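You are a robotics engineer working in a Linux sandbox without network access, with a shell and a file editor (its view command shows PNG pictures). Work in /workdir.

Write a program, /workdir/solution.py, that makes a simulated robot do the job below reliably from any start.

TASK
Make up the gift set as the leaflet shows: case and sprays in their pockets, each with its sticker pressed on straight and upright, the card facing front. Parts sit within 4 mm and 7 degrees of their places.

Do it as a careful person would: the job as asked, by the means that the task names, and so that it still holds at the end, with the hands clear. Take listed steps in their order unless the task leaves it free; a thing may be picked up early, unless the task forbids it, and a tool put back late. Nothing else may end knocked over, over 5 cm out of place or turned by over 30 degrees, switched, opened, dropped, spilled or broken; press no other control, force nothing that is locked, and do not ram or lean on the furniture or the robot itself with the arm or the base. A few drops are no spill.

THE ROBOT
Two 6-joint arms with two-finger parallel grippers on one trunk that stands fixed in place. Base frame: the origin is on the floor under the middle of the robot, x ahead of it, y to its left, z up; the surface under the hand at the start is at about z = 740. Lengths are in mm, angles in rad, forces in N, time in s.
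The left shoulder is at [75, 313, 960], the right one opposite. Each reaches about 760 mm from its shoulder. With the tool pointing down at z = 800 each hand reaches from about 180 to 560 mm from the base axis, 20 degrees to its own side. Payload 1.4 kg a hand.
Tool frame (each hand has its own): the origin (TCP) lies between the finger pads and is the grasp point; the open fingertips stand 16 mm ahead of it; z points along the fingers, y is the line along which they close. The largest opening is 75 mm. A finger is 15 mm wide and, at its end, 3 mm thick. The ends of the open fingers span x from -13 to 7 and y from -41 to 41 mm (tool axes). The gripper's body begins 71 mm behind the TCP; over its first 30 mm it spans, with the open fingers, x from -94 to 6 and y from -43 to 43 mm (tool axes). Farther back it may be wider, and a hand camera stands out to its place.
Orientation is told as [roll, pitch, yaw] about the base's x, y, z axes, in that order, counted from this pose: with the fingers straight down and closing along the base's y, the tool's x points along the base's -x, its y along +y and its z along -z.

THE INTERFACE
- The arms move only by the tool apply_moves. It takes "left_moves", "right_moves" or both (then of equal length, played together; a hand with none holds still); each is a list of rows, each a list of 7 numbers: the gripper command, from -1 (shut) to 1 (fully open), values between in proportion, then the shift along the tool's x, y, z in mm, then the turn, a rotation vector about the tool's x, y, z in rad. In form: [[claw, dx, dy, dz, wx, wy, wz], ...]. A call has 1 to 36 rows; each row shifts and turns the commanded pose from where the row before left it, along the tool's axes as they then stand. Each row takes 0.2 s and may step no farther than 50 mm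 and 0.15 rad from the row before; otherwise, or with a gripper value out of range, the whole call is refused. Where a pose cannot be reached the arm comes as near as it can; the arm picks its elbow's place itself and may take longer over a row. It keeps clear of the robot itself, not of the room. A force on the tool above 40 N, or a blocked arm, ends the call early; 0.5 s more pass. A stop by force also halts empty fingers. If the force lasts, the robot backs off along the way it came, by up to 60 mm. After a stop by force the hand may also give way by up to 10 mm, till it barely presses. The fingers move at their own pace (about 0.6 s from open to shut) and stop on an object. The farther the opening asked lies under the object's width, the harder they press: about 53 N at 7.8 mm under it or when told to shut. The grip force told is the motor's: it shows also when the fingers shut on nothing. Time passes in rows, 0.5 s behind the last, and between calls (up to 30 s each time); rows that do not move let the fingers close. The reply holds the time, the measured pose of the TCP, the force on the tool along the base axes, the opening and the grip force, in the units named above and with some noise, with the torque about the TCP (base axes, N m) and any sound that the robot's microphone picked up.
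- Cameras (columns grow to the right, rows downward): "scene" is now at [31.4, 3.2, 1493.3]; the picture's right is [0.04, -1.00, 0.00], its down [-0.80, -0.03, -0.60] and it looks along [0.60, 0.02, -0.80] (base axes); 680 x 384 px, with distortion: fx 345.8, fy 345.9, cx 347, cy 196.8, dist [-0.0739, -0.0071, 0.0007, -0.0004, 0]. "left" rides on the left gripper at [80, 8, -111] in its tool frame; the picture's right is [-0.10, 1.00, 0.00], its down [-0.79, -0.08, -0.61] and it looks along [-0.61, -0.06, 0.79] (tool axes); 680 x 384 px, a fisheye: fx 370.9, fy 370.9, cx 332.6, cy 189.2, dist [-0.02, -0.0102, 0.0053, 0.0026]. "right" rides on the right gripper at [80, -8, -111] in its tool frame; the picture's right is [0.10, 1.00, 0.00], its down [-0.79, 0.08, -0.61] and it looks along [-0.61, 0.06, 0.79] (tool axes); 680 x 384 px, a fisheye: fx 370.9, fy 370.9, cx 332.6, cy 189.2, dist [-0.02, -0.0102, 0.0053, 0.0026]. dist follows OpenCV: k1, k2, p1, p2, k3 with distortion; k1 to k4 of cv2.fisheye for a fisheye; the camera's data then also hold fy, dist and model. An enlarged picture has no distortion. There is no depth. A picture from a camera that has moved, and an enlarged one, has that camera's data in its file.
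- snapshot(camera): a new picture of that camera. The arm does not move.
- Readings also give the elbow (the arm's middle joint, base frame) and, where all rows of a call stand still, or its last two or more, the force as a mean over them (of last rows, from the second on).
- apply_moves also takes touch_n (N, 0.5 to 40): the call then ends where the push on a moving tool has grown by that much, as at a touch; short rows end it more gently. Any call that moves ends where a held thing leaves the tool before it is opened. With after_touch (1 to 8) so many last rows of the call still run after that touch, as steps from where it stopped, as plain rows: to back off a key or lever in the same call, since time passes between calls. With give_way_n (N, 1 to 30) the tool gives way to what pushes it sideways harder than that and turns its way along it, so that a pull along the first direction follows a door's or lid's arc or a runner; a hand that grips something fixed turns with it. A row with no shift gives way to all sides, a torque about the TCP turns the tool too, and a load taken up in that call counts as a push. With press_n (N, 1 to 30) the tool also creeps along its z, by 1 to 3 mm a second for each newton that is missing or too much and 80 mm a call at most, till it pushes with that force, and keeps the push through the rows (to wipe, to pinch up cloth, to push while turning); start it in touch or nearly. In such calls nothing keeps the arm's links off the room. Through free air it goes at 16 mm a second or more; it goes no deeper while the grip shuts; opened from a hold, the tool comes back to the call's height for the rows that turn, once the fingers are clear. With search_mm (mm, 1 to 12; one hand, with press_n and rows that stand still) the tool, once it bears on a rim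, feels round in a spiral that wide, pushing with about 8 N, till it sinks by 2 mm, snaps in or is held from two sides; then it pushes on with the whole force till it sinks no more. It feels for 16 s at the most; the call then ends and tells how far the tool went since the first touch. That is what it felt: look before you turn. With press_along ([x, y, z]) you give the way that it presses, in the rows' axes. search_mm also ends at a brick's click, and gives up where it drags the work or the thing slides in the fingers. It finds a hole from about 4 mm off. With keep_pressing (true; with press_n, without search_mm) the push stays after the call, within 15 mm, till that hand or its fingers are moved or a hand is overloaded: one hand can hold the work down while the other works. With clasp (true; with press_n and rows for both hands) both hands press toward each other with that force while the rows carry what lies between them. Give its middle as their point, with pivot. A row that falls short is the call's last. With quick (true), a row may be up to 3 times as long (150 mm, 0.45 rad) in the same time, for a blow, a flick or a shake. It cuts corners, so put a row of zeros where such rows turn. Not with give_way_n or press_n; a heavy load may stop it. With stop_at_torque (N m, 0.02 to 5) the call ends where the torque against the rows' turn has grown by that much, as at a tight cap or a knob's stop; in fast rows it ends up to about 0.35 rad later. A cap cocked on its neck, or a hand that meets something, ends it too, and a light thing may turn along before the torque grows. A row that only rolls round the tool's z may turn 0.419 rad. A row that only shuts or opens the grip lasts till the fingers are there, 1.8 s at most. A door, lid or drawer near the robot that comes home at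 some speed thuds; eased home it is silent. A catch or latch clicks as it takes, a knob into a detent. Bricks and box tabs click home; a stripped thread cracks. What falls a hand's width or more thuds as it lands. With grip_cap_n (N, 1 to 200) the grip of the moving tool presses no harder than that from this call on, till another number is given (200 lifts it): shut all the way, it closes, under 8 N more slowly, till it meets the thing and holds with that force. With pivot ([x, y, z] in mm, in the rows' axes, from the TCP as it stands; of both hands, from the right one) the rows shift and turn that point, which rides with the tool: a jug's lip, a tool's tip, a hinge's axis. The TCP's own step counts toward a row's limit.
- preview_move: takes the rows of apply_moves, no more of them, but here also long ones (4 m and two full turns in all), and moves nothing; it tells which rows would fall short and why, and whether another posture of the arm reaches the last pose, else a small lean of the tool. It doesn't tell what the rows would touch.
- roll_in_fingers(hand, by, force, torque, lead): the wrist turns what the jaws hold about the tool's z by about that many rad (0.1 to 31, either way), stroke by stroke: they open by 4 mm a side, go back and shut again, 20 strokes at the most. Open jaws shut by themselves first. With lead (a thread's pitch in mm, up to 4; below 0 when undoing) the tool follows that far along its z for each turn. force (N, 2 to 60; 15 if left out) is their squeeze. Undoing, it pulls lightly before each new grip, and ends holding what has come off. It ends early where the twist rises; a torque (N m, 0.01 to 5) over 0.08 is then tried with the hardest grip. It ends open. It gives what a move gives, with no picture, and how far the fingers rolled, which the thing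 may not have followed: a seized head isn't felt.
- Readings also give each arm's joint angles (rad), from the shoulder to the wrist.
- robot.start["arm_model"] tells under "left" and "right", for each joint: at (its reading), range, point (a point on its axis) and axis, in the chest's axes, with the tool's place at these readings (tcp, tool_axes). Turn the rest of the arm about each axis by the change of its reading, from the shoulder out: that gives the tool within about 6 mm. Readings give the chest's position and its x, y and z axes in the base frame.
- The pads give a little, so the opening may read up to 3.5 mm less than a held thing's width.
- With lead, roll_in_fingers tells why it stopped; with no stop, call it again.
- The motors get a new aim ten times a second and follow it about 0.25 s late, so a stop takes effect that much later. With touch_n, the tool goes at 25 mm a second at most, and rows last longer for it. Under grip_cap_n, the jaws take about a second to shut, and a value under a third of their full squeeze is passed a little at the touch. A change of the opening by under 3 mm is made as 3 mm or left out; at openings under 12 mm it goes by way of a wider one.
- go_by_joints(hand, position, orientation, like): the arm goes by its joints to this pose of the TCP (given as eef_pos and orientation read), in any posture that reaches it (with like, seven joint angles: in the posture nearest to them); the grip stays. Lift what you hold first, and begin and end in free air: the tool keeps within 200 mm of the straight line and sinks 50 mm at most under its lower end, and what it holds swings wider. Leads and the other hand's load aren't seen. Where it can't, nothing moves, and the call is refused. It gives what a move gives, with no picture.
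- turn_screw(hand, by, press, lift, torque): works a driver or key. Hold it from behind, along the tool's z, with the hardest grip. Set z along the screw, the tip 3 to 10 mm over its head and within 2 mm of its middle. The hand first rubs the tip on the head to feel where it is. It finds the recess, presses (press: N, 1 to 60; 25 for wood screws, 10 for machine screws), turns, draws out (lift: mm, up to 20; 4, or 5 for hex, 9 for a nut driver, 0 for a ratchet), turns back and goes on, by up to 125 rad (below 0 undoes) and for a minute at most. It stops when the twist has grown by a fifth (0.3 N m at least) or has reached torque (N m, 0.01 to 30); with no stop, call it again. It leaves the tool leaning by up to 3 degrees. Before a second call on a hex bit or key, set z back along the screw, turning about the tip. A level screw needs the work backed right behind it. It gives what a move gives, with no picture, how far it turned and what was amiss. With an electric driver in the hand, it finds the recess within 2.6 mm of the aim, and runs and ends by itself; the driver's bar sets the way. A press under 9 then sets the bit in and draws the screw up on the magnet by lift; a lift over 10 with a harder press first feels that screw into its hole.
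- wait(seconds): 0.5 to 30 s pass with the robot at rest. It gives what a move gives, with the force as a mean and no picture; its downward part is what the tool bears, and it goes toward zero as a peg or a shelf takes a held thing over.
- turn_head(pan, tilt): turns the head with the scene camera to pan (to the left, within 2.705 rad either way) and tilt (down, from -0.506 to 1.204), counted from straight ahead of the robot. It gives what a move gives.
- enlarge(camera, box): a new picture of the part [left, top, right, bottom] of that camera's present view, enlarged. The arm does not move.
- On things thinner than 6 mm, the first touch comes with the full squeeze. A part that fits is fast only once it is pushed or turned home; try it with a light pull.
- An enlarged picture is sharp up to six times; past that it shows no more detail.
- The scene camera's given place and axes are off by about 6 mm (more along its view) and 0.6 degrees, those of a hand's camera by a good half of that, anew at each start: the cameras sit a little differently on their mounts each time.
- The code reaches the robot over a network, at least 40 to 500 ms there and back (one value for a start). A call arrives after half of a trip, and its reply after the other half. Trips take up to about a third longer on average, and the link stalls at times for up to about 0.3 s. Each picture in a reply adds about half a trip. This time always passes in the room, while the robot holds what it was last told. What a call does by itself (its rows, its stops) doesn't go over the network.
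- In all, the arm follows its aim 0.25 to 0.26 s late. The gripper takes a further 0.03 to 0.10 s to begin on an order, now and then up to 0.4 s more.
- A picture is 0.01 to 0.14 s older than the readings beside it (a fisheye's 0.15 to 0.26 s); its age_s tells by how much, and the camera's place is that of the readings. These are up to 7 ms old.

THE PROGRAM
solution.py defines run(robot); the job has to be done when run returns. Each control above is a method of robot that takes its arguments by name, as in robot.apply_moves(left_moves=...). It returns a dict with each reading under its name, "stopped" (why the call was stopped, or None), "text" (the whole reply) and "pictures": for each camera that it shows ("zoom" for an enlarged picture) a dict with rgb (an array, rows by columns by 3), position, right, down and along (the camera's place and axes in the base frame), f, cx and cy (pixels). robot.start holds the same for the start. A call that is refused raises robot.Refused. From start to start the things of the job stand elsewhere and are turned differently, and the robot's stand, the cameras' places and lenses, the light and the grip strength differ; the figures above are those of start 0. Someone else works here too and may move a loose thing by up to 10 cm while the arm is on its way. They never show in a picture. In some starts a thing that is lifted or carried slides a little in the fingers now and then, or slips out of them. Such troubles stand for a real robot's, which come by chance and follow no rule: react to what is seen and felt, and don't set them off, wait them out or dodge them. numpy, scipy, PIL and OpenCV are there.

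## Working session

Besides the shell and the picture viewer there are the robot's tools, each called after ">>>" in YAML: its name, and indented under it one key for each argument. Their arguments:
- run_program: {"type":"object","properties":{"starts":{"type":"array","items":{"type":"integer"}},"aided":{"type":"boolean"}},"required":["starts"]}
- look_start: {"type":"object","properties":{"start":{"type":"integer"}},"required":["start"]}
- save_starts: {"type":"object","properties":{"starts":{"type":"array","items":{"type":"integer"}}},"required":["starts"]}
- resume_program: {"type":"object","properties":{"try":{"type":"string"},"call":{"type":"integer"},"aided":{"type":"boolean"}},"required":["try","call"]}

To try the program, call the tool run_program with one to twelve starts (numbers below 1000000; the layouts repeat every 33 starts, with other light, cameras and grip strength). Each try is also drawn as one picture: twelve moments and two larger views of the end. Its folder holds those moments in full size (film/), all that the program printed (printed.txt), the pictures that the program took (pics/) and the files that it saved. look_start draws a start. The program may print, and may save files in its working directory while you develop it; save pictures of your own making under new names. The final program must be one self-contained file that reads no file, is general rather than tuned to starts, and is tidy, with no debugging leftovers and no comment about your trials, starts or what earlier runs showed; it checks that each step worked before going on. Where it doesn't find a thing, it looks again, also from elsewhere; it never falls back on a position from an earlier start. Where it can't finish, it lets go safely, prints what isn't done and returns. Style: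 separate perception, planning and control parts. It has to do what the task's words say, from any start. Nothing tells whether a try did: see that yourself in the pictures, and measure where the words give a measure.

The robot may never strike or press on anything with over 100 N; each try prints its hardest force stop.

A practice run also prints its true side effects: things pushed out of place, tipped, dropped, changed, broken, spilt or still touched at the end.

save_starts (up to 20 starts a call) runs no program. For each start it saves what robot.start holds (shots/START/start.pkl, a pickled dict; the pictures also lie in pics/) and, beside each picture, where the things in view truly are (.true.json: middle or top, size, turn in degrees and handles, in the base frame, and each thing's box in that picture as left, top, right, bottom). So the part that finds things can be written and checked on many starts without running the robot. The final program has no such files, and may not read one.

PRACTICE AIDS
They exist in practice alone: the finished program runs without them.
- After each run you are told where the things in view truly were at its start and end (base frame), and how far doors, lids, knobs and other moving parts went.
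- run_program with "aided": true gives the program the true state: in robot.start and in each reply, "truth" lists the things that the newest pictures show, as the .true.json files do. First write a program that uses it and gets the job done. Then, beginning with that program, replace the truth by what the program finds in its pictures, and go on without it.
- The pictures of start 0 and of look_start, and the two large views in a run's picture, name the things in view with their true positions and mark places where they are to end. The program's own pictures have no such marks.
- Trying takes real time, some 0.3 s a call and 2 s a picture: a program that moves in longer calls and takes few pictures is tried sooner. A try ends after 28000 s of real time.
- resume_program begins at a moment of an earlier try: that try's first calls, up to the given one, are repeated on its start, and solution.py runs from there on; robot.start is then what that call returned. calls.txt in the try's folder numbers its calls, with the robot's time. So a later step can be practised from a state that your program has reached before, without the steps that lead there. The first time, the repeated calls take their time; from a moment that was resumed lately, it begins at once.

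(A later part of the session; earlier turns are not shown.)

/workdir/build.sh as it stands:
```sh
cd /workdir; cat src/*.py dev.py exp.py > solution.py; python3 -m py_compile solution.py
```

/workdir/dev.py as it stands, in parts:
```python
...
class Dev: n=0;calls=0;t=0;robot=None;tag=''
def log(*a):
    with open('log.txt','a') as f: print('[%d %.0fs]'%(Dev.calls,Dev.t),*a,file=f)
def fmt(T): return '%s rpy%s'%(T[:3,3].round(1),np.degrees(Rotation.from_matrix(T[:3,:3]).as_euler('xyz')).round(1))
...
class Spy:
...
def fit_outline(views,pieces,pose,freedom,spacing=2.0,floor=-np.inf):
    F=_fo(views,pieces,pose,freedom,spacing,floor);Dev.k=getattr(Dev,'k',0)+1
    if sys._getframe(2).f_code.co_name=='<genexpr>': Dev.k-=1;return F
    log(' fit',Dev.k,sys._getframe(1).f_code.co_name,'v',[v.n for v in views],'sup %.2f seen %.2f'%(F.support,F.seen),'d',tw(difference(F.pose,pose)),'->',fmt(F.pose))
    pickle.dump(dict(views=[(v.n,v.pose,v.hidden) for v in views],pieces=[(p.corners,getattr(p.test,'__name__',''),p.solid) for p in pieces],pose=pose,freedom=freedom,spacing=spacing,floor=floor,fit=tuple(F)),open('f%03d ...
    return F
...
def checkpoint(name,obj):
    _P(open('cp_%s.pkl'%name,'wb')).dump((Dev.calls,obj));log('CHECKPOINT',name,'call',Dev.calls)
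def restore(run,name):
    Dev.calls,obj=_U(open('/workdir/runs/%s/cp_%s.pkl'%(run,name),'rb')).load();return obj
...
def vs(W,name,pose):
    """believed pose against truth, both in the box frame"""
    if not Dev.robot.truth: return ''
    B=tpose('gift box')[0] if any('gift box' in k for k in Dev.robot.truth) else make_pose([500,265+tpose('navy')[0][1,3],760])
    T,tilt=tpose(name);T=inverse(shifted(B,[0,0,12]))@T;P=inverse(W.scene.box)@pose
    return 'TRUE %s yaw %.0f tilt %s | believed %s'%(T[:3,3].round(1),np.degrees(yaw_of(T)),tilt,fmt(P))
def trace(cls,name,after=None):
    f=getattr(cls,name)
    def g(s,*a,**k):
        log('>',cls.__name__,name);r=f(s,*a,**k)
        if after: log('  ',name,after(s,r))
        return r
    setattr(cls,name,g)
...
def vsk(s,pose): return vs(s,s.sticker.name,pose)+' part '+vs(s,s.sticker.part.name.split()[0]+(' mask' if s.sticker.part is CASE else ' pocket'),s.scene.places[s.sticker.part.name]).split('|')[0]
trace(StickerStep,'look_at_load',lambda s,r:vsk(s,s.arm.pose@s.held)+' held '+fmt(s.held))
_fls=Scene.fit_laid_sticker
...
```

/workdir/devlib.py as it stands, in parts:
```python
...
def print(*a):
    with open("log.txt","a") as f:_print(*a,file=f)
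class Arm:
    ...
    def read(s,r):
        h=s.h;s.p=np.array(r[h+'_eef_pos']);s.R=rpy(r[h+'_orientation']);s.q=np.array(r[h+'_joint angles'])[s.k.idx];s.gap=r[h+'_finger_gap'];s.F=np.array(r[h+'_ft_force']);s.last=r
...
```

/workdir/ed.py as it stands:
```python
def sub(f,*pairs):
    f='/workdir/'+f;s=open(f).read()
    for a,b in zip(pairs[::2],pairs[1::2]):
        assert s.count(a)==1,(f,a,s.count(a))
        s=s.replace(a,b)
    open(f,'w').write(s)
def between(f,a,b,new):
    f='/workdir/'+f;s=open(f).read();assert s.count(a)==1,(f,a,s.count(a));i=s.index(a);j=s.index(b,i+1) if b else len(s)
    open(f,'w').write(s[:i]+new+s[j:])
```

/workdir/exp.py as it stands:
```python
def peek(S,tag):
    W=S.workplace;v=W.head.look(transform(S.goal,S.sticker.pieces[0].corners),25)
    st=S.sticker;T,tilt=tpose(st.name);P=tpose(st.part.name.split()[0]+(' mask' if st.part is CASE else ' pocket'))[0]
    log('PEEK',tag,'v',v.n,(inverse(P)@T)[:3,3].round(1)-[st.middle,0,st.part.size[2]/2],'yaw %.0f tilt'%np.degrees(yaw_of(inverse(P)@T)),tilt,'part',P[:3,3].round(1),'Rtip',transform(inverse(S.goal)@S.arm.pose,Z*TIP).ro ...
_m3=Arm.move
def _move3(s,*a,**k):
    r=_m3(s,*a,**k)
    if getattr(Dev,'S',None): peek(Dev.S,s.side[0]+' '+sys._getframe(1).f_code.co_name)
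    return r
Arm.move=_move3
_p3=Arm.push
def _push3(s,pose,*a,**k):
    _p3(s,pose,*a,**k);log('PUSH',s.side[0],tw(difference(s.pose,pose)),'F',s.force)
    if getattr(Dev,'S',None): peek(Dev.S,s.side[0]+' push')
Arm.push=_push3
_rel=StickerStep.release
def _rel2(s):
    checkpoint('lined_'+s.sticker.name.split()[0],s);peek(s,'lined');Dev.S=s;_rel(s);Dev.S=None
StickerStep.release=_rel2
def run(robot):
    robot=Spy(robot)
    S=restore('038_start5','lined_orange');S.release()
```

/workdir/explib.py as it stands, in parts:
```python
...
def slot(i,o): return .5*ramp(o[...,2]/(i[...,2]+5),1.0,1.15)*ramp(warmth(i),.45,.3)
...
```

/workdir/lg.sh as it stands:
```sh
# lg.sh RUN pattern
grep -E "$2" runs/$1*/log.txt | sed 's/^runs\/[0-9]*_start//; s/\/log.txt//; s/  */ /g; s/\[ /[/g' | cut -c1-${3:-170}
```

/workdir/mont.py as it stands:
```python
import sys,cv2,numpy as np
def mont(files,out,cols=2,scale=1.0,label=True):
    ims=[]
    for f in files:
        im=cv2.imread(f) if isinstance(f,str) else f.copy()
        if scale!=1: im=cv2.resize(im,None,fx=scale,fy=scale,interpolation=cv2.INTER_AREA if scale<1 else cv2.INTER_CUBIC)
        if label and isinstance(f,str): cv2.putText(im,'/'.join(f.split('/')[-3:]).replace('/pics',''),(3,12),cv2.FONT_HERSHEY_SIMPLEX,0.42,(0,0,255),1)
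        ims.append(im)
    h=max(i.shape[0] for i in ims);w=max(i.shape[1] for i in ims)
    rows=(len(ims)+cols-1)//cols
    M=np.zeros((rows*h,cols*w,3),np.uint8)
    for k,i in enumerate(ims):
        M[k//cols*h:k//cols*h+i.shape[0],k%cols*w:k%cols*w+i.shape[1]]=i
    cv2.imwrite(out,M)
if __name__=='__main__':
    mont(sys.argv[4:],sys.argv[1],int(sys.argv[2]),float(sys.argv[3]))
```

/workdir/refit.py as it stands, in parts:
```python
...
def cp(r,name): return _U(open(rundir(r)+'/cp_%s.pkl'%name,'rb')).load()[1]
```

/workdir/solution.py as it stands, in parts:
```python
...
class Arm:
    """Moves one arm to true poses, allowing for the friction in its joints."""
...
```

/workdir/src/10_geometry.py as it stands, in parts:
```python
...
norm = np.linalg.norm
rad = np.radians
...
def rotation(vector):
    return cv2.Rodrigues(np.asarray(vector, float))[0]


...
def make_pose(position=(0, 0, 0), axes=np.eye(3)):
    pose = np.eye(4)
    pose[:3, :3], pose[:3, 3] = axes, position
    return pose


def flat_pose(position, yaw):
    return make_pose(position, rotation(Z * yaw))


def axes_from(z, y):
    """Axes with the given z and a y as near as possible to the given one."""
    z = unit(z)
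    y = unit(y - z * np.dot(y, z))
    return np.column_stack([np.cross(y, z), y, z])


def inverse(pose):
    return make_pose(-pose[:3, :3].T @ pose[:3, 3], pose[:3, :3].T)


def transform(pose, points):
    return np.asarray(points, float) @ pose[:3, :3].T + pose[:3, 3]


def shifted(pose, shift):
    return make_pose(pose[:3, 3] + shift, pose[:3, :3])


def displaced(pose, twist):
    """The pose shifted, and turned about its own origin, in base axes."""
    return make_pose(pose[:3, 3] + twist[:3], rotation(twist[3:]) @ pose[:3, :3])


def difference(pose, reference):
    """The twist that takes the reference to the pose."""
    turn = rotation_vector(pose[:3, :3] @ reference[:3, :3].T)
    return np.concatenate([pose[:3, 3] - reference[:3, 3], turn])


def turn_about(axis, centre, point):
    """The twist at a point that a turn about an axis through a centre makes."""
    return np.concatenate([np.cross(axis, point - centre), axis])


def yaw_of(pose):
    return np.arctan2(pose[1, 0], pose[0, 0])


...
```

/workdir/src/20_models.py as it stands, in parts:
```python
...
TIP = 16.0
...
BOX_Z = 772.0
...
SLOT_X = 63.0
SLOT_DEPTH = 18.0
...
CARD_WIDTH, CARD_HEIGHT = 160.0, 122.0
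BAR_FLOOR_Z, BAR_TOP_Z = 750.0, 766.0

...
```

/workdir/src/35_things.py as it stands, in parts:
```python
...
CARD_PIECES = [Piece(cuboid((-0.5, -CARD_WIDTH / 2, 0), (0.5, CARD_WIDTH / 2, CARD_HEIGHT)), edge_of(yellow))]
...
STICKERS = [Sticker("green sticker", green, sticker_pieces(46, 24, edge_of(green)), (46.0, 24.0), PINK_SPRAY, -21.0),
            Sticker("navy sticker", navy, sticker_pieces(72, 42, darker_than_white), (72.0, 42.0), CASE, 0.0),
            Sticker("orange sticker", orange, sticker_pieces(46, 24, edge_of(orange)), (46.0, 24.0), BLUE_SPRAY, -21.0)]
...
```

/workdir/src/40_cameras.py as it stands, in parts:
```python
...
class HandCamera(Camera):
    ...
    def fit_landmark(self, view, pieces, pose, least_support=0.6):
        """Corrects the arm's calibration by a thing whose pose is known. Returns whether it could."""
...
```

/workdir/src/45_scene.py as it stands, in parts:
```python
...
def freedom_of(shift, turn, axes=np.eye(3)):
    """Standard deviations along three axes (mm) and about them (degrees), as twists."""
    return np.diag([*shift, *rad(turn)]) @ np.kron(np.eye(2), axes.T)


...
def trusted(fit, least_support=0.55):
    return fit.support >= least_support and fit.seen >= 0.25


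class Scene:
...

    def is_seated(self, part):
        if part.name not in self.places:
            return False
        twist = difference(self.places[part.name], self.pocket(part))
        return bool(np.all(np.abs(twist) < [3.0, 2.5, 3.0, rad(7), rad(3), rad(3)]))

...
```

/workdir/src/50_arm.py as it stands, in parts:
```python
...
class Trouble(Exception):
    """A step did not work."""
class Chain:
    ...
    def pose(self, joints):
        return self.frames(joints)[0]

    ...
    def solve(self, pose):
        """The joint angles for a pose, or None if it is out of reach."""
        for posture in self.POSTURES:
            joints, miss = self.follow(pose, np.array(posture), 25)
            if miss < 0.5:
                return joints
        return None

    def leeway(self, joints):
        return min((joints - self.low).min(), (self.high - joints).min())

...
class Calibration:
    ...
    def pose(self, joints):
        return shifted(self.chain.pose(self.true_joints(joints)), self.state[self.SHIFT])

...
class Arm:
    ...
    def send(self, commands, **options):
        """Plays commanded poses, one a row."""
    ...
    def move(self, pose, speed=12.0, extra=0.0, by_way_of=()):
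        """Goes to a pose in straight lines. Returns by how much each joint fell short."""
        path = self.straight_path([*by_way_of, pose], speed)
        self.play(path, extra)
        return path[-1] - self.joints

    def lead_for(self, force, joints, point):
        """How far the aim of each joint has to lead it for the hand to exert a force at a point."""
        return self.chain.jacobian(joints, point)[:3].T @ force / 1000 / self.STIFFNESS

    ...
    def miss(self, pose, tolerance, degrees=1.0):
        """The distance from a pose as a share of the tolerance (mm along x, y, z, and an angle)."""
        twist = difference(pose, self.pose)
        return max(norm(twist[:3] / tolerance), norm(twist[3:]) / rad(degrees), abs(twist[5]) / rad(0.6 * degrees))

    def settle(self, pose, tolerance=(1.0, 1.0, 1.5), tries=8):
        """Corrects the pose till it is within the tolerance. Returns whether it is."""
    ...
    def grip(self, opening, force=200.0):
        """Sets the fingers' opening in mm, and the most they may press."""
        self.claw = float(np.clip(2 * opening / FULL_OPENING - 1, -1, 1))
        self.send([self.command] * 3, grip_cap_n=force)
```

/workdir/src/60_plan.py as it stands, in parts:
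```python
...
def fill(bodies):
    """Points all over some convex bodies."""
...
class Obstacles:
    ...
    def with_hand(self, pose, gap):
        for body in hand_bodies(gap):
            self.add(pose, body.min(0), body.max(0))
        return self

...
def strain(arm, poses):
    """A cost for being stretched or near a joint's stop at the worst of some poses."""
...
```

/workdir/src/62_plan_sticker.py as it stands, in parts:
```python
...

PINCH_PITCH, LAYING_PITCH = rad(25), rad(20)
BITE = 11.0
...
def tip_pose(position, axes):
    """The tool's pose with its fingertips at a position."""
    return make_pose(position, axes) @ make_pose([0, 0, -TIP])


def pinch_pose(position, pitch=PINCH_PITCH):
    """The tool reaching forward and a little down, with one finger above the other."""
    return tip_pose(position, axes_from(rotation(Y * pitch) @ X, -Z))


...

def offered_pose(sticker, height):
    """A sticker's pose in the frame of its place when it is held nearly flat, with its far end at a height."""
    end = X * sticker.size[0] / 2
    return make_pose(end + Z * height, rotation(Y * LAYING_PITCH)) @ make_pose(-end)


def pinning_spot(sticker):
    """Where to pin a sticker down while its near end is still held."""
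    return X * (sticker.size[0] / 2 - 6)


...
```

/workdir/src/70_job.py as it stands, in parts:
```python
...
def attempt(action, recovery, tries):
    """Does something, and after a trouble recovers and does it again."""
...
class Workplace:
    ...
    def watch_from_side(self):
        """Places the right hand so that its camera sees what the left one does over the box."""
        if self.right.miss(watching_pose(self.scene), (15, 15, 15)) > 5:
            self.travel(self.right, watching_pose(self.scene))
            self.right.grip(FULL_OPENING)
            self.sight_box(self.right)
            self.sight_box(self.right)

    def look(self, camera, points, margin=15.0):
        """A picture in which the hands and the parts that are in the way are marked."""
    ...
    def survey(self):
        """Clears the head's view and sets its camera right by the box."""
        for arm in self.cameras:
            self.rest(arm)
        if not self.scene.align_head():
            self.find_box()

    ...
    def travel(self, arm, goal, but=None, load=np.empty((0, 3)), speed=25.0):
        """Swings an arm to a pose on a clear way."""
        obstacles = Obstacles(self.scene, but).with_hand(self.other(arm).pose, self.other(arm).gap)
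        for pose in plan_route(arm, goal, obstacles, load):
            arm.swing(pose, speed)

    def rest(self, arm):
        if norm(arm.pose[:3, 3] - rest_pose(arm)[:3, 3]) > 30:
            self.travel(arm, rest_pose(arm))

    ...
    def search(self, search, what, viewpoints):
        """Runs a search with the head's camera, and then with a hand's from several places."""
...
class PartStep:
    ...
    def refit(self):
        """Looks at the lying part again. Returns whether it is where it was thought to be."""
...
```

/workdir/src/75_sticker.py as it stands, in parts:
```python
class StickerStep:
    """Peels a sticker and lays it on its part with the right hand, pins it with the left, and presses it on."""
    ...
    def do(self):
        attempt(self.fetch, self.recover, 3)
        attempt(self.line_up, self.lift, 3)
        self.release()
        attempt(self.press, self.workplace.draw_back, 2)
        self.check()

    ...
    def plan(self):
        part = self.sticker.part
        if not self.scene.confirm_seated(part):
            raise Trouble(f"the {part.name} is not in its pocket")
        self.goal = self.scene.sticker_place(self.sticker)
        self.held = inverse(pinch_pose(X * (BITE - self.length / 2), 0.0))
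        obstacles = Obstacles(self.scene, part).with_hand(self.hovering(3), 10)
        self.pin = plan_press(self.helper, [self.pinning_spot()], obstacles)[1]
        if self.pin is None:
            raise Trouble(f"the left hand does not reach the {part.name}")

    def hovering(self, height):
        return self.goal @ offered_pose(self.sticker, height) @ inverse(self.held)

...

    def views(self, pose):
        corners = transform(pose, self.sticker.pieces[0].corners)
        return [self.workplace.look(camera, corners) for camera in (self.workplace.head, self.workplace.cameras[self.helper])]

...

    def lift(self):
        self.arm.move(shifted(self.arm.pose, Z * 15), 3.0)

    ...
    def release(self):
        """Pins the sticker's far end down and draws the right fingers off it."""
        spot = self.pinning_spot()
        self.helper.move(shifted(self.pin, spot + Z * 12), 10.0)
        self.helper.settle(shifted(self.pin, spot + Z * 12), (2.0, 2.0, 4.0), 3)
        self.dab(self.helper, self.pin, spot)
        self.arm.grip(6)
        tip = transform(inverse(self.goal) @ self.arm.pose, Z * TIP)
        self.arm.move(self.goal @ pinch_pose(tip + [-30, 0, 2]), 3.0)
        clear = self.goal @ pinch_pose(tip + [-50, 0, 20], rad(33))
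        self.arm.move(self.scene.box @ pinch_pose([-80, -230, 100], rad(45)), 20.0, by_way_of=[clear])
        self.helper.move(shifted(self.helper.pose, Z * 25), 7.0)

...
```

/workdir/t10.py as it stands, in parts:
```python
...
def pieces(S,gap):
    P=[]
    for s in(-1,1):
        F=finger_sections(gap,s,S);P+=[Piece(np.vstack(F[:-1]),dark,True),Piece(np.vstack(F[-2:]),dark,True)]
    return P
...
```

```bash
cd /workdir && python3 - <<'E'
from ed import *
between('src/62_plan_sticker.py','def offered_pose','def pinning_spot','''def offered_pose(sticker, height, slope=LAYING_PITCH):
    """A sticker's pose in the frame of its place when it slopes down to its far end, which is at a height."""
    end = X * sticker.size[0] / 2
    return make_pose(end + Z * height, rotation(Y * slope)) @ make_pose(-end)


def laying_pose(sticker, held):
    """The tool's pose in the frame of a sticker's place when the far end rests there and the sticker sags."""
    tool = offered_pose(sticker, 0) @ inverse(held)
    tip = transform(inverse(held), Z * TIP)
    return shifted(tool, transform(offered_pose(sticker, 0, LAID_SLOPE), tip) - transform(tool, Z * TIP))


''')
sub('src/62_plan_sticker.py','PINCH_PITCH, LAYING_PITCH = rad(25), rad(20)','PINCH_PITCH, LAYING_PITCH, LAID_SLOPE = rad(25), rad(20), rad(11)')
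between('src/75_sticker.py','    def views(self','    def lift','''    def fit(self, pose, hinge):
        """The sticker's pose as the head and the left hand see it. It may slope otherwise about a hinge."""
        corners = transform(pose, self.sticker.pieces[0].corners)
        views = [self.workplace.look(camera, corners) for camera in (self.workplace.head, self.workplace.cameras[self.helper])]
        for spread in (1.0, 3.0):
            freedom = [*freedom_of((2 * spread, 2 * spread, 1), (1, 0, 3 * spread), pose[:3, :3]),
                       turn_about(pose[:3, 1] * rad(3 * spread), hinge, pose[:3, 3])]
            fit = fit_outline(views, self.sticker.pieces, pose, freedom, 1.0)
            if trusted(fit, 0.5):
                return fit.pose
        raise Trouble(f"the {self.sticker.name} is not seen in the fingers")

    def look_at_load(self):
        """Finds how the sticker stands in the fingers."""
        found = self.fit(self.arm.pose @ self.held, transform(self.arm.pose, Z * TIP))
        self.held = inverse(self.arm.pose) @ found

    def line_up(self):
        """Rests the sticker's far end on its part, and slides it right there."""
        for height in (12, 4):
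            self.arm.move(self.hovering(height), 6.0)
            self.look_at_load()
        aim = self.goal @ laying_pose(self.sticker, self.held)
        laid = self.goal @ offered_pose(self.sticker, 0, LAID_SLOPE)
        self.arm.move(aim, 3.0)
        for tolerance in (1.0, 1.2, 1.4, 1.7, 2.0, 2.5):
            self.arm.settle(aim, (0.7, 0.7, 1.5), 4)
            off = difference(self.fit(laid, transform(self.goal, X * self.length / 2)), laid) * [1, 1, 0, 0, 0, 1]
            if norm(off[:2]) < tolerance and abs(off[5]) < rad(2 * tolerance):
                return
            here = make_pose([*self.arm.pose[:2, 3], aim[2, 3]], self.arm.pose[:3, :3])
            aim = displaced(shifted(here, -off[:3]), -turn_about(off[3:], laid[:3, 3], here[:3, 3]))
        raise Trouble(f"the {self.sticker.name} does not come to its place")

''')
sub('src/75_sticker.py','with_hand(self.hovering(3), 10)','with_hand(self.goal @ laying_pose(self.sticker, self.held), 10)')
sub('dev.py',"trace(StickerStep,'look_at_load',lambda s,r:vsk(s,s.arm.pose@s.held)+' held '+fmt(s.held))","trace(StickerStep,'fit',lambda s,r:vsk(s,r)+' goal '+fmt(inverse(s.scene.box)@s.goal))")
s=open('/workdir/exp.py').read()
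s=s[:s.index('_m3=')]+'''_rel=StickerStep.release
def _rel2(s):
    checkpoint('lined_'+s.sticker.name.split()[0],s);peek(s,'lined');_rel(s);peek(s,'released')
StickerStep.release=_rel2
def run(robot):
    robot=Spy(robot);st=os.getcwd().split('_start')[1].split('_')[0]
    W=restore('027_start'+st,'parts')
    for s in STICKERS:
        try: StickerStep(W,s).do()
        except Trouble as e: log('FAILED',e);break
        checkpoint(s.name.split()[0],W)
'''
open('/workdir/exp.py','w').write(s)
E
sh build.sh
```

```text
(no output)
```

>>> resume_program:
  try: "027_start5"
  call: 143
  aided: true

```text
start 5: the program ran to its end; ended at 284 s after 39 calls; force stops 0; side effects: gift sticker green is still touched; picture: runs/045_start5/film.png
truly, at the start (base frame, mm): yellow mask case middle [490.0, 142.0, 759.0], turned -88.0 degrees; pink pocket spray middle [503.0, 337.0, 765.0], turned 28.0 degrees; blue pocket spray middle [496.0, 219.0, 765.0], turned -86.0 degrees; navy sticker middle [556.0, -310.0, 814.0], turned -90.0 degrees; green sticker middle [543.0, -370.0, 814.0], turned -90.0 degrees; orange sticker middle [543.0, -250.0, 814.0], turned -90.0 degrees; yellow greeting card middle [628.0, 240.0, 811.0], turned -90.0 degrees; pen pot middle [-15.0, 580.0, 799.0], turned 180.0 degrees; sticker peel block middle [572.0, -310.0, 781.0], turned -90.0 degrees
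truly, at the end (base frame, mm): yellow mask case middle [489.0, -45.0, 774.0], turned -90.0 degrees; pink pocket spray middle [487.0, 31.0, 777.0], turned -90.0 degrees; blue pocket spray middle [488.0, -134.0, 777.0], turned -91.0 degrees; navy sticker middle [556.0, -310.0, 814.0], turned -90.0 degrees; green sticker middle [466.0, 38.0, 796.0], turned -90.0 degrees; orange sticker middle [543.0, -250.0, 814.0], turned -90.0 degrees; yellow greeting card middle [627.0, 240.0, 811.0], turned -90.0 degrees; gift box middle [500.0, -45.0, 760.0], turned -90.0 degrees; gift set board middle [545.0, -45.0, 753.0], turned -90.0 degrees; gift set leaflet middle [811.0, -62.0, 873.0], turned -89.0 degrees; sticker peel block middle [572.0, -310.0, 781.0], turned -90.0 degrees
```

```bash
cd /workdir && sh lg.sh 045 'fit TRUE|PEEK|LAID|TROUBLE|FAILED|TEXT' 250 | sed 's/believed/bel/; s/part TRUE \(\[[^]]*\]\).*goal/part \1 goal/; s/ Rtip.*//' | cut -c1-170
```

```text
[167 261s] fit TRUE [-26. 79. 56.] yaw 0 tilt 21 | bel [-26.4 78.5 54.9] rpy[-2.3 19.2 0.3] part [-13. 82.5 5. ] goal [-33.7 82.2 21.9] rpy[0. 0. 0.6]
[170 265s] fit TRUE [-32. 84. 43.] yaw 0 tilt 22 | bel [-32.7 83.4 41.7] rpy[-0.6 20. 0.9] part [-13. 82.5 5. ] goal [-33.7 82.2 21.9] rpy[0. 0. 0.6]
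[173 267s] fit TRUE [-31. 82. 36.] yaw -1 tilt 22 | bel [-31.5 82. 34.7] rpy[0.2 19.7 0.5] part [-13. 82.5 5. ] goal [-33.7 82.2 21.9] rpy[0. 0. 0.6]
[176 270s] fit TRUE [-33. 83. 28.] yaw 0 tilt 12 | bel [-33.6 82.2 24.9] rpy[-0.2 7.7 0.7] part [-13. 83.5 5. ] goal [-33.7 82.2 21.9] rpy[0. 0. 0.6]
[177 270s] PEEK lined v 18 [1. -0.5 6. ] yaw 0 tilt 12 part [487. 38.5 777. ]
[182 284s] TEXT ['right hand out of reach, approached as far as the arm can: row 2 (row 2: the arm would meet the other arm; short by 11.0 mm and 0.052 rad)']
[182 284s] TROUBLE the right arm was stopped: it cannot go there
[182 284s] FAILED the right arm was stopped: it cannot go there
```

```bash
cd /workdir && tail -8 runs/045_start5/moves.txt | sed 's/  */ /g' | cut -c1-140; tail -4 runs/045_start5/calls.txt | cut -c1-300; python3 - <<'E'
import cv2,glob
f=sorted(glob.glob('/workdir/runs/045_start5/film/*'));print(f[-3:])
im=cv2.imread([x for x in f if x.endswith(('png','jpg'))][-1]);print(im.shape);cv2.imwrite('/workdir/pics/a.png',im)
E
```

```text
154 r peel to [ 522. -364.3 821.1] len 14.2 err [ 0.1 2.3 -1.5] [-0.3 0.1 0.3]deg F [-2.7 -1.3 -0.9] gap 20.2
156 r peel to [ 530. -364.3 821.1] len 8.9 err [1. 0.1 0.5] [0.2 0. 0.2]deg F [-2.6 -0.2 0.4] gap 20.2
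158 r peel to [ 548.7 -363.9 877.2] len 58.0 err [-0.1 -5.5 2.1] [-0. -0. -0.8]deg F [ 0.6 -0.1 -3.1] gap 0.0
168 r line_up to [452. 40.7 825.9] len 14.6 err [-0.6 1.5 0.1] [-0.3 0.2 0.3]deg F [ 0. -2. 1.5] gap 0.0
171 r line_up to [451.8 41.1 818. ] len 8.0 err [ 0. -0.5 0.4] [ 0.3 -0.2 -0.1]deg F [-2.5 -4.6 4.4] gap 0.0
174 r line_up to [449.3 40.8 808.2] len 10.5 err [ 0.1 0.3 -0.2] [ 0.2 -0. -0.1]deg F [-1.1 -1.8 2.8] gap 0.0
178 l release to [493.7 43.7 821.9] len 70.9 err [0. 0.5 0.8] [ 0.1 -0.4 0.1]deg F [-2.2 0.2 2. ] gap 0.0
181 r release to [419.7 41.5 810.6] len 29.8 err [-0.2 0.2 -1.2] [-0.1 -0. -0.2]deg F [ 2.4 2.4 -2.4] gap 6.1
179 277.9 s apply_moves
180 279.5 s apply_moves
181 282.8 s apply_moves
182 284.3 s apply_moves
['/workdir/runs/045_start5/film/09_280s.png', '/workdir/runs/045_start5/film/10_280s.png', '/workdir/runs/045_start5/film/11_284s.png']
(400, 640, 3)
```

View /workdir/runs/045_start5/film.png

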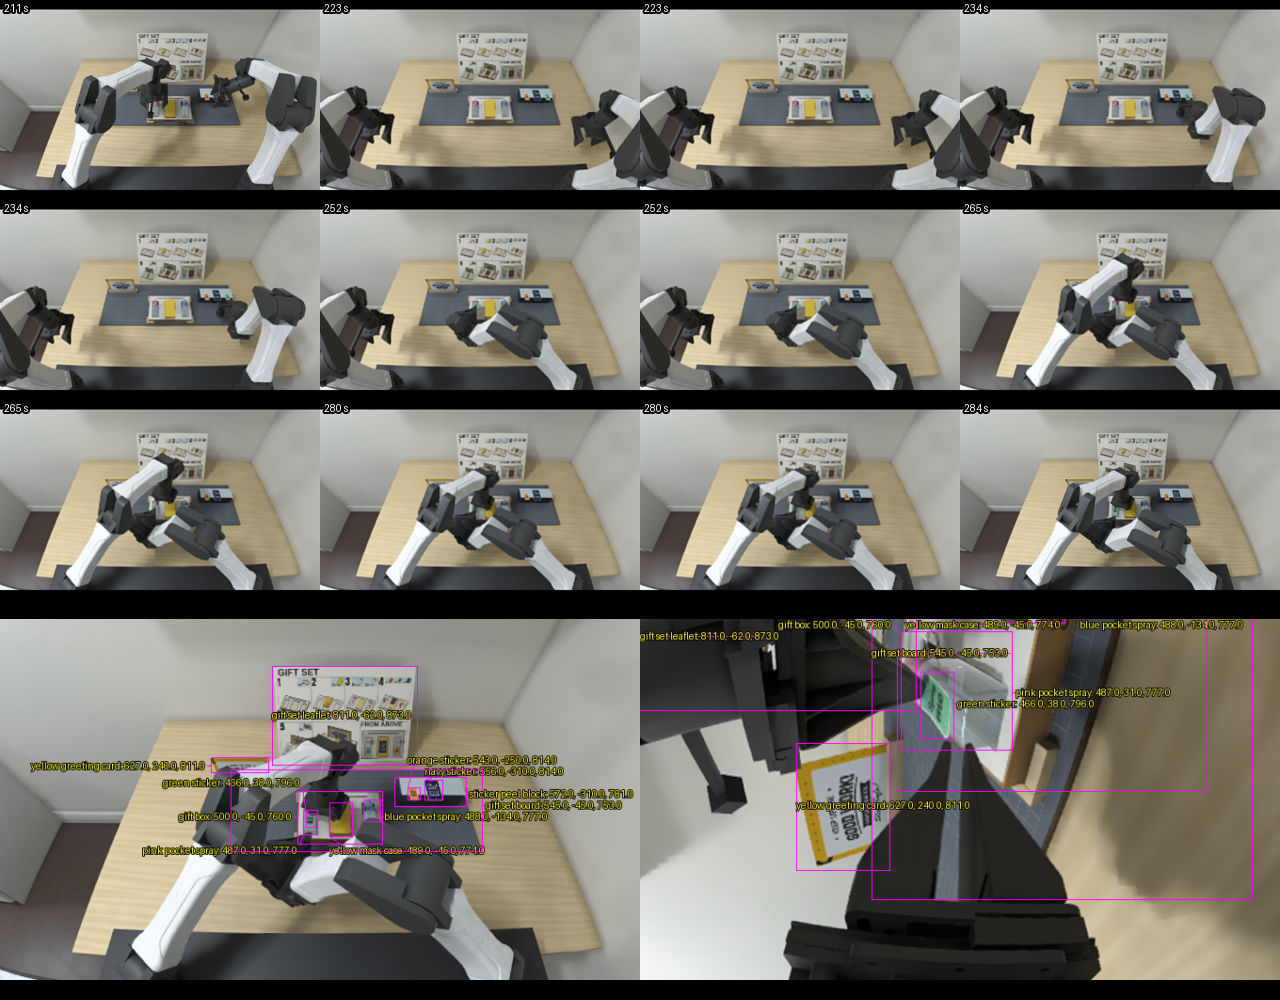

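```bash
cd /workdir && python3 - <<'E'
from ed import *
sub('src/75_sticker.py','clear = self.goal @ pinch_pose(tip + [-50, 0, 20], rad(33))','clear = self.goal @ pinch_pose(tip + [-42, -45, 12])')
E
sh build.sh; cat > slog.sh <<'E'
sh lg.sh $1 "${2:-fit TRUE|PEEK|LAID|TROUBLE|FAILED|TEXT}" 250 | sed 's/believed/bel/; s/part TRUE \(\[[^]]*\]\).*goal/part \1 goal/; s/ Rtip.*//' | cut -c1-170
E
```

```text
(no output)
```

>>> resume_program:
  try: "027_start5"
  call: 143
  aided: true

```text
start 5: the program ran to its end; ended at 746 s after 226 calls; force stops 0; side effects: none; picture: runs/046_start5/film.png
truly, at the start (base frame, mm): yellow mask case middle [490.0, 142.0, 759.0], turned -88.0 degrees; pink pocket spray middle [503.0, 337.0, 765.0], turned 28.0 degrees; blue pocket spray middle [496.0, 219.0, 765.0], turned -86.0 degrees; navy sticker middle [556.0, -310.0, 814.0], turned -90.0 degrees; green sticker middle [543.0, -370.0, 814.0], turned -90.0 degrees; orange sticker middle [543.0, -250.0, 814.0], turned -90.0 degrees; yellow greeting card middle [628.0, 240.0, 811.0], turned -90.0 degrees; pen pot middle [-15.0, 580.0, 799.0], turned 180.0 degrees; sticker peel block middle [572.0, -310.0, 781.0], turned -90.0 degrees
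truly, at the end (base frame, mm): yellow mask case middle [487.0, -46.0, 774.0], turned -90.0 degrees; pink pocket spray middle [487.0, 29.0, 777.0], turned -90.0 degrees; blue pocket spray middle [487.0, -136.0, 777.0], turned -91.0 degrees; navy sticker middle [487.0, -48.0, 785.0], turned -90.0 degrees; green sticker middle [465.0, 36.0, 794.0], turned -90.0 degrees; orange sticker middle [466.0, -129.0, 794.0], turned -91.0 degrees; yellow greeting card middle [626.0, 240.0, 811.0], turned -90.0 degrees; pen pot middle [-15.0, 580.0, 799.0], turned 180.0 degrees; sticker peel block middle [571.0, -310.0, 781.0], turned -90.0 degrees; marker pen middle [-70.0, 710.0, 759.0], turned -172.0 degrees
```

>>> resume_program:
  try: "027_start10"
  call: 156
  aided: true

```text
start 10: the program ran to its end; ended at 682 s after 223 calls; force stops 0; side effects: none; picture: runs/047_start10/film.png
truly, at the start (base frame, mm): yellow mask case middle [490.0, 242.0, 759.0], turned -88.0 degrees; pink pocket spray middle [470.0, 401.0, 765.0], turned 97.0 degrees; blue pocket spray middle [496.0, 319.0, 765.0], turned -86.0 degrees; navy sticker middle [556.0, -210.0, 814.0], turned -90.0 degrees; green sticker middle [543.0, -270.0, 814.0], turned -90.0 degrees; orange sticker middle [543.0, -150.0, 814.0], turned -90.0 degrees; yellow greeting card middle [628.0, 340.0, 811.0], turned -90.0 degrees; pen pot middle [-15.0, 680.0, 799.0], turned 180.0 degrees; sticker peel block middle [572.0, -210.0, 781.0], turned -90.0 degrees
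truly, at the end (base frame, mm): yellow mask case middle [489.0, 56.0, 774.0], turned -90.0 degrees; pink pocket spray middle [487.0, 130.0, 777.0], turned -90.0 degrees; blue pocket spray middle [487.0, -34.0, 777.0], turned -90.0 degrees; navy sticker middle [488.0, 55.0, 785.0], turned -90.0 degrees; green sticker middle [466.0, 139.0, 794.0], turned -90.0 degrees; orange sticker middle [466.0, -27.0, 794.0], turned -90.0 degrees; yellow greeting card middle [627.0, 340.0, 811.0], turned -90.0 degrees; pen pot middle [-15.0, 680.0, 799.0], turned 180.0 degrees; sticker peel block middle [570.0, -209.0, 781.0], turned -90.0 degrees
```

```bash
cd /workdir && sh slog.sh 046 'PEEK|LAID|TROUBLE|FAILED|TEXT|CHECKPOINT or'; sh slog.sh 047 'PEEK|LAID|TROUBLE|FAILED|TEXT|CHECKPOINT or'; grep -c "fit TRUE" runs/04[67]*/log.txt
```

```text
[181 277s] PEEK lined v 18 [0. -0.5 6. ] yaw 0 tilt 13 part [487. 37.5 777. ]
[188 296s] PEEK released v 19 [-1. -1.5 0. ] yaw 0 tilt 0 part [487. 38.5 777. ]
[212 362s] LAID green sticker off [-1.3 -1.1 0. ] [0. -0. -0.4]deg TRUE off [-1. -1.5 0. ] yaw 0 tilt 0
[256 428s] PEEK lined v 43 [2. -1. 8.] yaw -1 tilt 15 part [488. -44. 774.]
[263 447s] PEEK released v 44 [0. -1. 0.] yaw 0 tilt 0 part [488. -44. 774.]
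[307 607s] LAID navy sticker off [0.3 -1.4 0. ] [-0. -0. -0.3]deg TRUE off [1. -1. 0.] yaw 0 tilt 0
[339 656s] PEEK lined v 66 [0.9 -0.9 5. ] yaw -0 tilt 10 part [488.1 -127.5 777. ]
[346 675s] PEEK released v 67 [-0.1 0.1 0. ] yaw -1 tilt 0 part [488.1 -128.5 777. ]
[369 744s] LAID orange sticker off [-0.7 -0.5 0. ] [-0. -0. -0.7]deg TRUE off [-0.1 -0.9 0. ] yaw -0 tilt 0
[369 744s] CHECKPOINT orange call 369
[205 283s] PEEK lined v 24 [0.9 0.1 5. ] yaw 1 tilt 4 part [486.1 136.5 777. ]
[212 300s] PEEK released v 25 [1. 1.5 0. ] yaw 0 tilt 0 part [486. 136.5 777. ]
[236 362s] LAID green sticker off [-0.3 1.2 0. ] [0. -0. -0.3]deg TRUE off [0. 0.5 0. ] yaw 0 tilt 0
[269 409s] PEEK lined v 47 [0. -1. 8.] yaw 0 tilt 11 part [487. 55. 774.]
[277 426s] PEEK released v 48 [0. -1. 0.] yaw 0 tilt 0 part [486. 56. 774.]
[317 560s] LAID navy sticker off [-0.8 -1.1 0. ] [0. -0. -0.3]deg TRUE off [-1. -1. 0.] yaw 0 tilt 0
[348 598s] PEEK lined v 70 [1. -0.5 5. ] yaw 0 tilt 8 part [487. -25.5 777. ]
[356 614s] PEEK released v 71 [0. -0.5 0. ] yaw 0 tilt 1 part [487. -25.5 777. ]
[379 681s] LAID orange sticker off [-0.6 -0.3 0. ] [-0. -0. 0.1]deg TRUE off [0. -0.5 0. ] yaw 0 tilt 0
[379 681s] CHECKPOINT orange call 379
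runs/046_start5/log.txt:13
runs/047_start10/log.txt:15
```

```bash
cd /workdir
ls runs | grep -E '02[23]'; f=$(ls -d runs/023*)/solution.py; sed -n '/^def run/,$p' $f; grep -v ' fit ' $(ls -d runs/023*)/log.txt | cut -c1-170 | tail -25
```

```text
022_start13
023_start13
def run(robot):
    robot=Spy(robot);L,R,CL,CR,H,done=restore('022_start13','atcard')
    def obs(): CR.look([[600,290,830]],110);log(tr(robot,'card'),transform(L.pose,[0,0,16]),L.force,L.gap,'el %.2f'%L.joints[2])
    lean=35;tau=20
    def cp(h,phi): return cardpose([630-115*np.sin(rad(phi)),290,750+h+115*np.cos(rad(phi))],lean,tau)
    L.grip(0,10);obs()
    z0=L.pose[2,3]
    L.move(cp(2,-5),4);obs()
    for k in range(14):
        if L.pose[2,3]-z0>=20: break
        dx=np.clip(.5*(cp(0,-2)[0,3]-L.pose[0,3]),-2,3)
        L.send([shifted(L.command,[dx,0,2.5])]);obs()
    L.grip(0);L.move(cp(50,18),5);obs()
    checkpoint('card',(L,R,CL,CR,H,done))
[119 178s] view 6 obs 
[119 178s] ([631.0, 290.0, 815.0], -90.0, 0) [632.84 288.78 867.55] [-12.1  -0.7  -2.4] 3.2 el 0.57
[121 179s] view 7 obs 
[121 179s] ([631.0, 290.0, 816.0], -90.0, 0) [633.48 288.85 869.54] [-10.6  -1.6  -1.8] 3.2 el 0.54
[123 180s] view 8 obs 
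[123 180s] ([631.0, 290.0, 820.0], -90.0, 0) [633.54 288.9  873.61] [-11.6  -0.6  -2.8] 3.2 el 0.51
[125 182s] view 9 obs 
[125 182s] ([631.0, 290.0, 823.0], -90.0, 1) [633.89 288.94 876.2 ] [-8.7 -2.  -0.6] 3.2 el 0.49
[127 183s] view 10 obs 
[127 183s] ([631.0, 290.0, 823.0], -90.0, 1) [633.89 288.94 876.5 ] [-10.   -1.   -1.9] 3.2 el 0.49
[129 185s] view 11 obs 
[129 185s] ([655.0, 290.0, 822.0], -89.0, 17) [641.47 289.76 877.9 ] [12.   1.3  0.9] 0.2 el 0.45
[131 186s] view 12 obs 
[131 186s] ([652.0, 290.0, 821.0], -89.0, 17) [637.86 289.37 874.21] [11.5  1.4  0.4] 0.2 el 0.52
[133 188s] view 13 obs 
[133 188s] ([651.0, 289.0, 825.0], -89.0, 17) [636.6  289.24 877.85] [10.1  2.2  0.9] 0.2 el 0.54
[135 189s] view 14 obs 
[135 189s] ([650.0, 289.0, 827.0], -89.0, 17) [634.9  289.05 880.28] [10.   1.3  0.5] 0.2 el 0.56
[137 190s] view 15 obs 
[137 190s] ([650.0, 289.0, 828.0], -89.0, 17) [634.51 289.01 880.59] [-2.6 -1.2 -2.8] 0.2 el 0.57
[139 192s] view 16 obs 
[139 192s] ([652.0, 289.0, 835.0], -89.0, 18) [636.11 289.18 887.24] [-2.  -0.7 -2.3] 0.2 el 0.54
[142 196s] view 17 obs 
[142 196s] ([612.0, 291.0, 855.0], -90.0, 19) [593.79 289.87 907.58] [6.7 1.3 1. ] 0.2 el 1.07
[142 196s] CHECKPOINT card call 142
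```

```bash
cd /workdir && cat > t26.py <<'E'
exec(open('/workdir/refit.py').read())
W=cp('047_start10','orange');ch=W.left.chain
def tool(p,lean,tilt,yaw,flip):
    return tip_pose(p,rotation(Z*rad(yaw))@rotation(-Y*rad(tilt))@axes_from([0,-np.sin(rad(lean)),-np.cos(rad(lean))],X*flip))
def ok(P,el=0.55):
    q=ch.solve(P);return q is not None and q[2]>el and ch.leeway(q)>0.08
for s in(-50,0,50):
  for flip in(1,-1):
    for off in(-40,0,40):
      out=[]
      for lean in(30,40,50,60,70):
        y=[a for a in range(6,46,3) if all(ok(tool([630,290+s+off,z],lean,2,a,flip)) for z in(857,880))][:1]
        t=[a for a in range(0,16,1) if all(ok(tool([563-107*np.sin(rad(a)),5+s+off,z],lean,a,0,flip)) for z in(861,890))][:1]
        out.append('%d: yaw%s ins%s'%(lean,y,t))
      print(s,flip,off,' | '.join(out))
E
python3 t26.py
```

```text
-50 1 -40 30: yaw[45] ins[] | 40: yaw[24] ins[11] | 50: yaw[18] ins[6] | 60: yaw[15] ins[0] | 70: yaw[12] ins[0]
-50 1 0 30: yaw[42] ins[12] | 40: yaw[27] ins[7] | 50: yaw[21] ins[3] | 60: yaw[18] ins[0] | 70: yaw[15] ins[0]
-50 1 40 30: yaw[45] ins[9] | 40: yaw[30] ins[5] | 50: yaw[24] ins[1] | 60: yaw[21] ins[0] | 70: yaw[18] ins[0]
-50 -1 -40 30: yaw[18] ins[] | 40: yaw[15] ins[] | 50: yaw[15] ins[] | 60: yaw[12] ins[] | 70: yaw[12] ins[]
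-50 -1 0 30: yaw[21] ins[] | 40: yaw[18] ins[] | 50: yaw[18] ins[] | 60: yaw[15] ins[] | 70: yaw[15] ins[]
-50 -1 40 30: yaw[24] ins[2] | 40: yaw[21] ins[0] | 50: yaw[21] ins[0] | 60: yaw[21] ins[] | 70: yaw[18] ins[]
0 1 -40 30: yaw[42] ins[11] | 40: yaw[27] ins[7] | 50: yaw[21] ins[2] | 60: yaw[18] ins[0] | 70: yaw[15] ins[0]
0 1 0 30: yaw[45] ins[8] | 40: yaw[30] ins[4] | 50: yaw[24] ins[0] | 60: yaw[21] ins[0] | 70: yaw[21] ins[0]
0 1 40 30: yaw[] ins[5] | 40: yaw[33] ins[2] | 50: yaw[27] ins[0] | 60: yaw[24] ins[0] | 70: yaw[24] ins[0]
0 -1 -40 30: yaw[21] ins[] | 40: yaw[18] ins[] | 50: yaw[18] ins[] | 60: yaw[18] ins[] | 70: yaw[18] ins[]
0 -1 0 30: yaw[24] ins[2] | 40: yaw[21] ins[0] | 50: yaw[21] ins[0] | 60: yaw[21] ins[15] | 70: yaw[21] ins[]
0 -1 40 30: yaw[30] ins[0] | 40: yaw[27] ins[0] | 50: yaw[24] ins[0] | 60: yaw[24] ins[0] | 70: yaw[24] ins[0]
50 1 -40 30: yaw[45] ins[7] | 40: yaw[30] ins[4] | 50: yaw[24] ins[0] | 60: yaw[21] ins[0] | 70: yaw[21] ins[0]
50 1 0 30: yaw[] ins[5] | 40: yaw[36] ins[2] | 50: yaw[30] ins[0] | 60: yaw[27] ins[0] | 70: yaw[24] ins[0]
50 1 40 30: yaw[] ins[3] | 40: yaw[42] ins[1] | 50: yaw[33] ins[0] | 60: yaw[30] ins[0] | 70: yaw[30] ins[0]
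50 -1 -40 30: yaw[27] ins[1] | 40: yaw[24] ins[0] | 50: yaw[21] ins[0] | 60: yaw[21] ins[0] | 70: yaw[21] ins[]
50 -1 0 30: yaw[30] ins[0] | 40: yaw[27] ins[0] | 50: yaw[27] ins[0] | 60: yaw[27] ins[0] | 70: yaw[27] ins[0]
50 -1 40 30: yaw[36] ins[0] | 40: yaw[33] ins[0] | 50: yaw[30] ins[0] | 60: yaw[30] ins[0] | 70: yaw[30] ins[0]
```

```bash
cd /workdir && cat > src/64_plan_card.py <<'E'


# ---------------------------------------------------------------------------
# Planning: how to grip the card
# ---------------------------------------------------------------------------

CARD_BITE = 9.0


def card_grasp(lean, along):
    """The tool's pose in the card's frame when it leans to the left and pinches the top edge."""
    axes = axes_from(rotation(-X * rad(lean)) @ -Z, X)
    return tip_pose([0, along - 12, CARD_HEIGHT - CARD_BITE], axes)


def plan_card(arm, scene):
    """The grasp for the card, and the tool's pose at the stand.

    The stand is too far away to hold the fingers square to the card, so they grip it askew about
    the vertical. The card swings into line as it comes out, while the stand's top still bears it."""
    upright = flat_pose(scene.card[:3, 3], yaw_of(scene.card))
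    plans = []
    for lean in (50, 55, 60):
        for along in (-24, -12, 0, 12):
            grasp = card_grasp(lean, along)
            cost = abs(along) / 30 + strain(arm, [shifted(scene.slot(), Z * height) @ grasp for height in (0, 45)])
            for skew in range(15, 37, 3) if np.isfinite(cost) else []:
                tool = upright @ flat_pose(Y * along, rad(skew)) @ make_pose(-Y * along) @ grasp
                plans.append((cost + skew / 5 + strain(arm, [tool, shifted(tool, Z * 40)]), grasp, tool))
    cost, grasp, tool = min(plans, key=lambda plan: plan[0], default=(np.inf, None, None))
    if not np.isfinite(cost):
        raise Trouble("the card is out of reach")
    return grasp, tool
E
cat > src/78_card.py <<'E'


class CardStep:
    """Takes the card out of its stand with the left hand, and sets it into the slot of the box."""

    def __init__(self, workplace):
        self.workplace, self.scene, self.arm = workplace, workplace.scene, workplace.left
        self.camera = workplace.cameras[self.arm]
        self.held = None

    def do(self):
        attempt(self.fetch, self.let_go, 3)
        attempt(self.insert, self.lift, 4)
        self.let_go()
        self.check()

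    def fetch(self):
        self.workplace.survey()
        self.workplace.search(self.scene.search_card, "card", [(30, 290), (30, 200)])
        grasp, tool = plan_card(self.arm, self.scene)
        self.workplace.watch_from_side()
        self.approach(tool)
        self.draw_out(tool)
        self.held = inverse(grasp)
        self.look_at_load([self.workplace.head])

    def approach(self, tool):
        """Brings the open fingers around the card's top edge."""
        self.workplace.travel(self.arm, shifted(tool, Z * 40))
        self.arm.grip(46)
        for height in (20, -2, 0):
            view = self.workplace.look(self.camera, transform(self.scene.card, CARD_TOP), 30)
            self.camera.fit_landmark(view, CARD_PIECES, self.scene.card)
            self.arm.move(shifted(tool, Z * height), 6.0)
        if not self.arm.settle(tool, (2.5, 4.0, 2.0), 3) and self.arm.miss(tool, (4.0, 6.0, 3.0), 3.0) > 1:
            raise Trouble("the fingers do not get around the card")

    def draw_out(self, tool):
        """Lifts the card in a light grip, keeping it upright so that it does not jam in the stand."""
        self.arm.grip(0, 10.0)
        for _ in range(20):
            if self.arm.gap < 2.5:
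                break
            drift = np.clip(0.5 * difference(tool, self.arm.pose)[:2], -2.5, 2.5)
            self.arm.nudge([*drift, 2.5])
        else:
            raise Trouble("the card does not come out of its stand")
        self.arm.grip(0)
        self.arm.move(shifted(self.arm.pose, [-15, 0, 25]), 5.0)

    def look_at_load(self, cameras):
        """Finds how the card hangs in the fingers."""
        pose, tip = self.arm.pose @ self.held, transform(self.arm.pose, Z * TIP)
        views = [self.workplace.look(camera, transform(pose, CARD_PIECES[0].corners), 20) for camera in cameras]
        for spread in (1.0, 3.0):
            freedom = [*freedom_of(np.array([1.5, 2, 2]) * spread, (0, 0, spread), pose[:3, :3]),
                       *(turn_about(axis * rad(spread), tip, pose[:3, 3]) for axis in pose[:3, :2].T)]
            fit = fit_outline(views, CARD_PIECES, pose, freedom)
            if trusted(fit, 0.5):
                self.held = inverse(self.arm.pose) @ fit.pose
                return
        raise Trouble("the card is not seen in the fingers")

    def tool_for(self, height):
        """The tool's pose with the card's lower edge so high above the top of the box."""
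        return shifted(self.scene.slot(), Z * (SLOT_DEPTH + height)) @ inverse(self.held)

    def insert(self):
        self.scene.card = None
        load = transform(self.held, fill([CARD_PIECES[0].corners]))
        self.workplace.travel(self.arm, self.tool_for(28), load=load, speed=15.0)
        cameras = [self.workplace.head, self.workplace.cameras[self.workplace.right]]
        for height in (12, 5, 4):
            self.look_at_load(cameras)
            self.arm.move(self.tool_for(height), 5.0)
        self.arm.settle(self.tool_for(4), (1.0, 1.0, 2.0), 5)
        for depth in (7, SLOT_DEPTH + 3):
            self.arm.move(self.tool_for(-depth), 2.5)
            if self.arm.pose[2, 3] - self.tool_for(-min(depth, SLOT_DEPTH))[2, 3] > 3.5:
                raise Trouble("the card does not go into its slot")

    def lift(self):
        self.arm.move(self.tool_for(20), 3.0)

    def let_go(self):
        self.arm.grip(34)
        self.arm.move(shifted(self.arm.pose, Z * 30), 6.0)

    def check(self):
        self.scene.card = self.scene.slot()
        self.workplace.rest(self.arm)
        corners = transform(self.scene.slot(), CARD_PIECES[0].corners)
        views = [self.workplace.look(camera, corners, 20) for camera in (self.workplace.head, self.workplace.cameras[self.workplace.right])]
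        if not self.scene.card_is_in_slot(views):
            raise Trouble("the card does not sit in its slot")
E
python3 - <<'E'
from ed import *
sub('src/45_scene.py','''    def is_seated(self, part):''','''    def slot(self):
        """The pose of the card in its slot."""
        return self.box @ make_pose([SLOT_X, 0, -SLOT_DEPTH])

    def is_seated(self, part):''')
s=open('/workdir/src/45_scene.py').read()
s+='''
    def card_is_in_slot(self, views):
        fit = fit_outline(views, CARD_PIECES, self.slot(), freedom_of((1, 1, 4), (1.5, 3, 0.5)), floor=BOX_Z + 1)
        return trusted(fit) and bool(np.all(np.abs(difference(fit.pose, self.slot())) < [3, 3, 3, *rad([2, 6, 2])]))
'''
open('/workdir/src/45_scene.py','w').write(s)
sub('src/20_models.py','BAR_FLOOR_Z, BAR_TOP_Z =','CARD_TOP = np.array([[0, -CARD_WIDTH / 2, CARD_HEIGHT], [0, CARD_WIDTH / 2, CARD_HEIGHT]])\nBAR_FLOOR_Z, BAR_TOP_Z =')
sub('src/50_arm.py','    def lead_for(','''    def nudge(self, shift):
        """Shifts the command, keeping the push that the arm has built up."""
        self.send([shifted(self.command, shift)])

    def lead_for(''')
s=open('/workdir/dev.py').read()
s+='''
def tcard(s):
    t=[v for k,v in Dev.robot.truth.items() if 'card' in k]
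    return 'CARD true %s yaw %s tilt %s'%(t[0]['centre'],t[0]['yaw']+90,t[0]['tilt']) if t else ''
def bcard(s,P): 
    off=s.scene.box[:3,3]-[500,round((s.scene.box[1,3]-8)/50)*50+5,772]
    return ' bel %s %s'%((transform(P,Z*61)-off).round(1),fmt(P).split('rpy')[1])
trace(CardStep,'look_at_load',lambda s,r:tcard(s)+bcard(s,s.arm.pose@s.held)+' tip in card '+str(transform(inverse(s.held),Z*TIP).round(1)))
for n in('approach','draw_out','insert','lift','let_go','check'): trace(CardStep,n)
'''
open('/workdir/dev.py','w').write(s)
open('/workdir/exp.py','w').write('''_n=Arm.nudge
def _n2(s,d):
    _n(s,d);S=Dev.S;S.workplace.head.look(transform(S.scene.card,CARD_PIECES[0].corners),50)
    off=S.scene.box[:3,3]-[500,round((S.scene.box[1,3]-8)/50)*50+5,772]
    log('NUDGE',np.round(d,1),tcard(S),'tip',(transform(s.pose,Z*TIP)-off).round(1),'F',s.force,'gap',s.gap,'el %.2f'%s.joints[2])
Arm.nudge=_n2
_pc=plan_card
def plan_card(a,s):
    g,t=_pc(a,s);log('PLAN',fmt(g),fmt(t));return g,t
def run(robot):
    robot=Spy(robot);st=os.getcwd().split('_start')[1].split('_')[0]
    W=restore({'5':'046_start5','10':'047_start10'}[st],'orange');S=Dev.S=CardStep(W)
    try: S.do()
    except Trouble as e: log('FAILED',e)
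''')
E
sh build.sh
```

```text
(no output)
```

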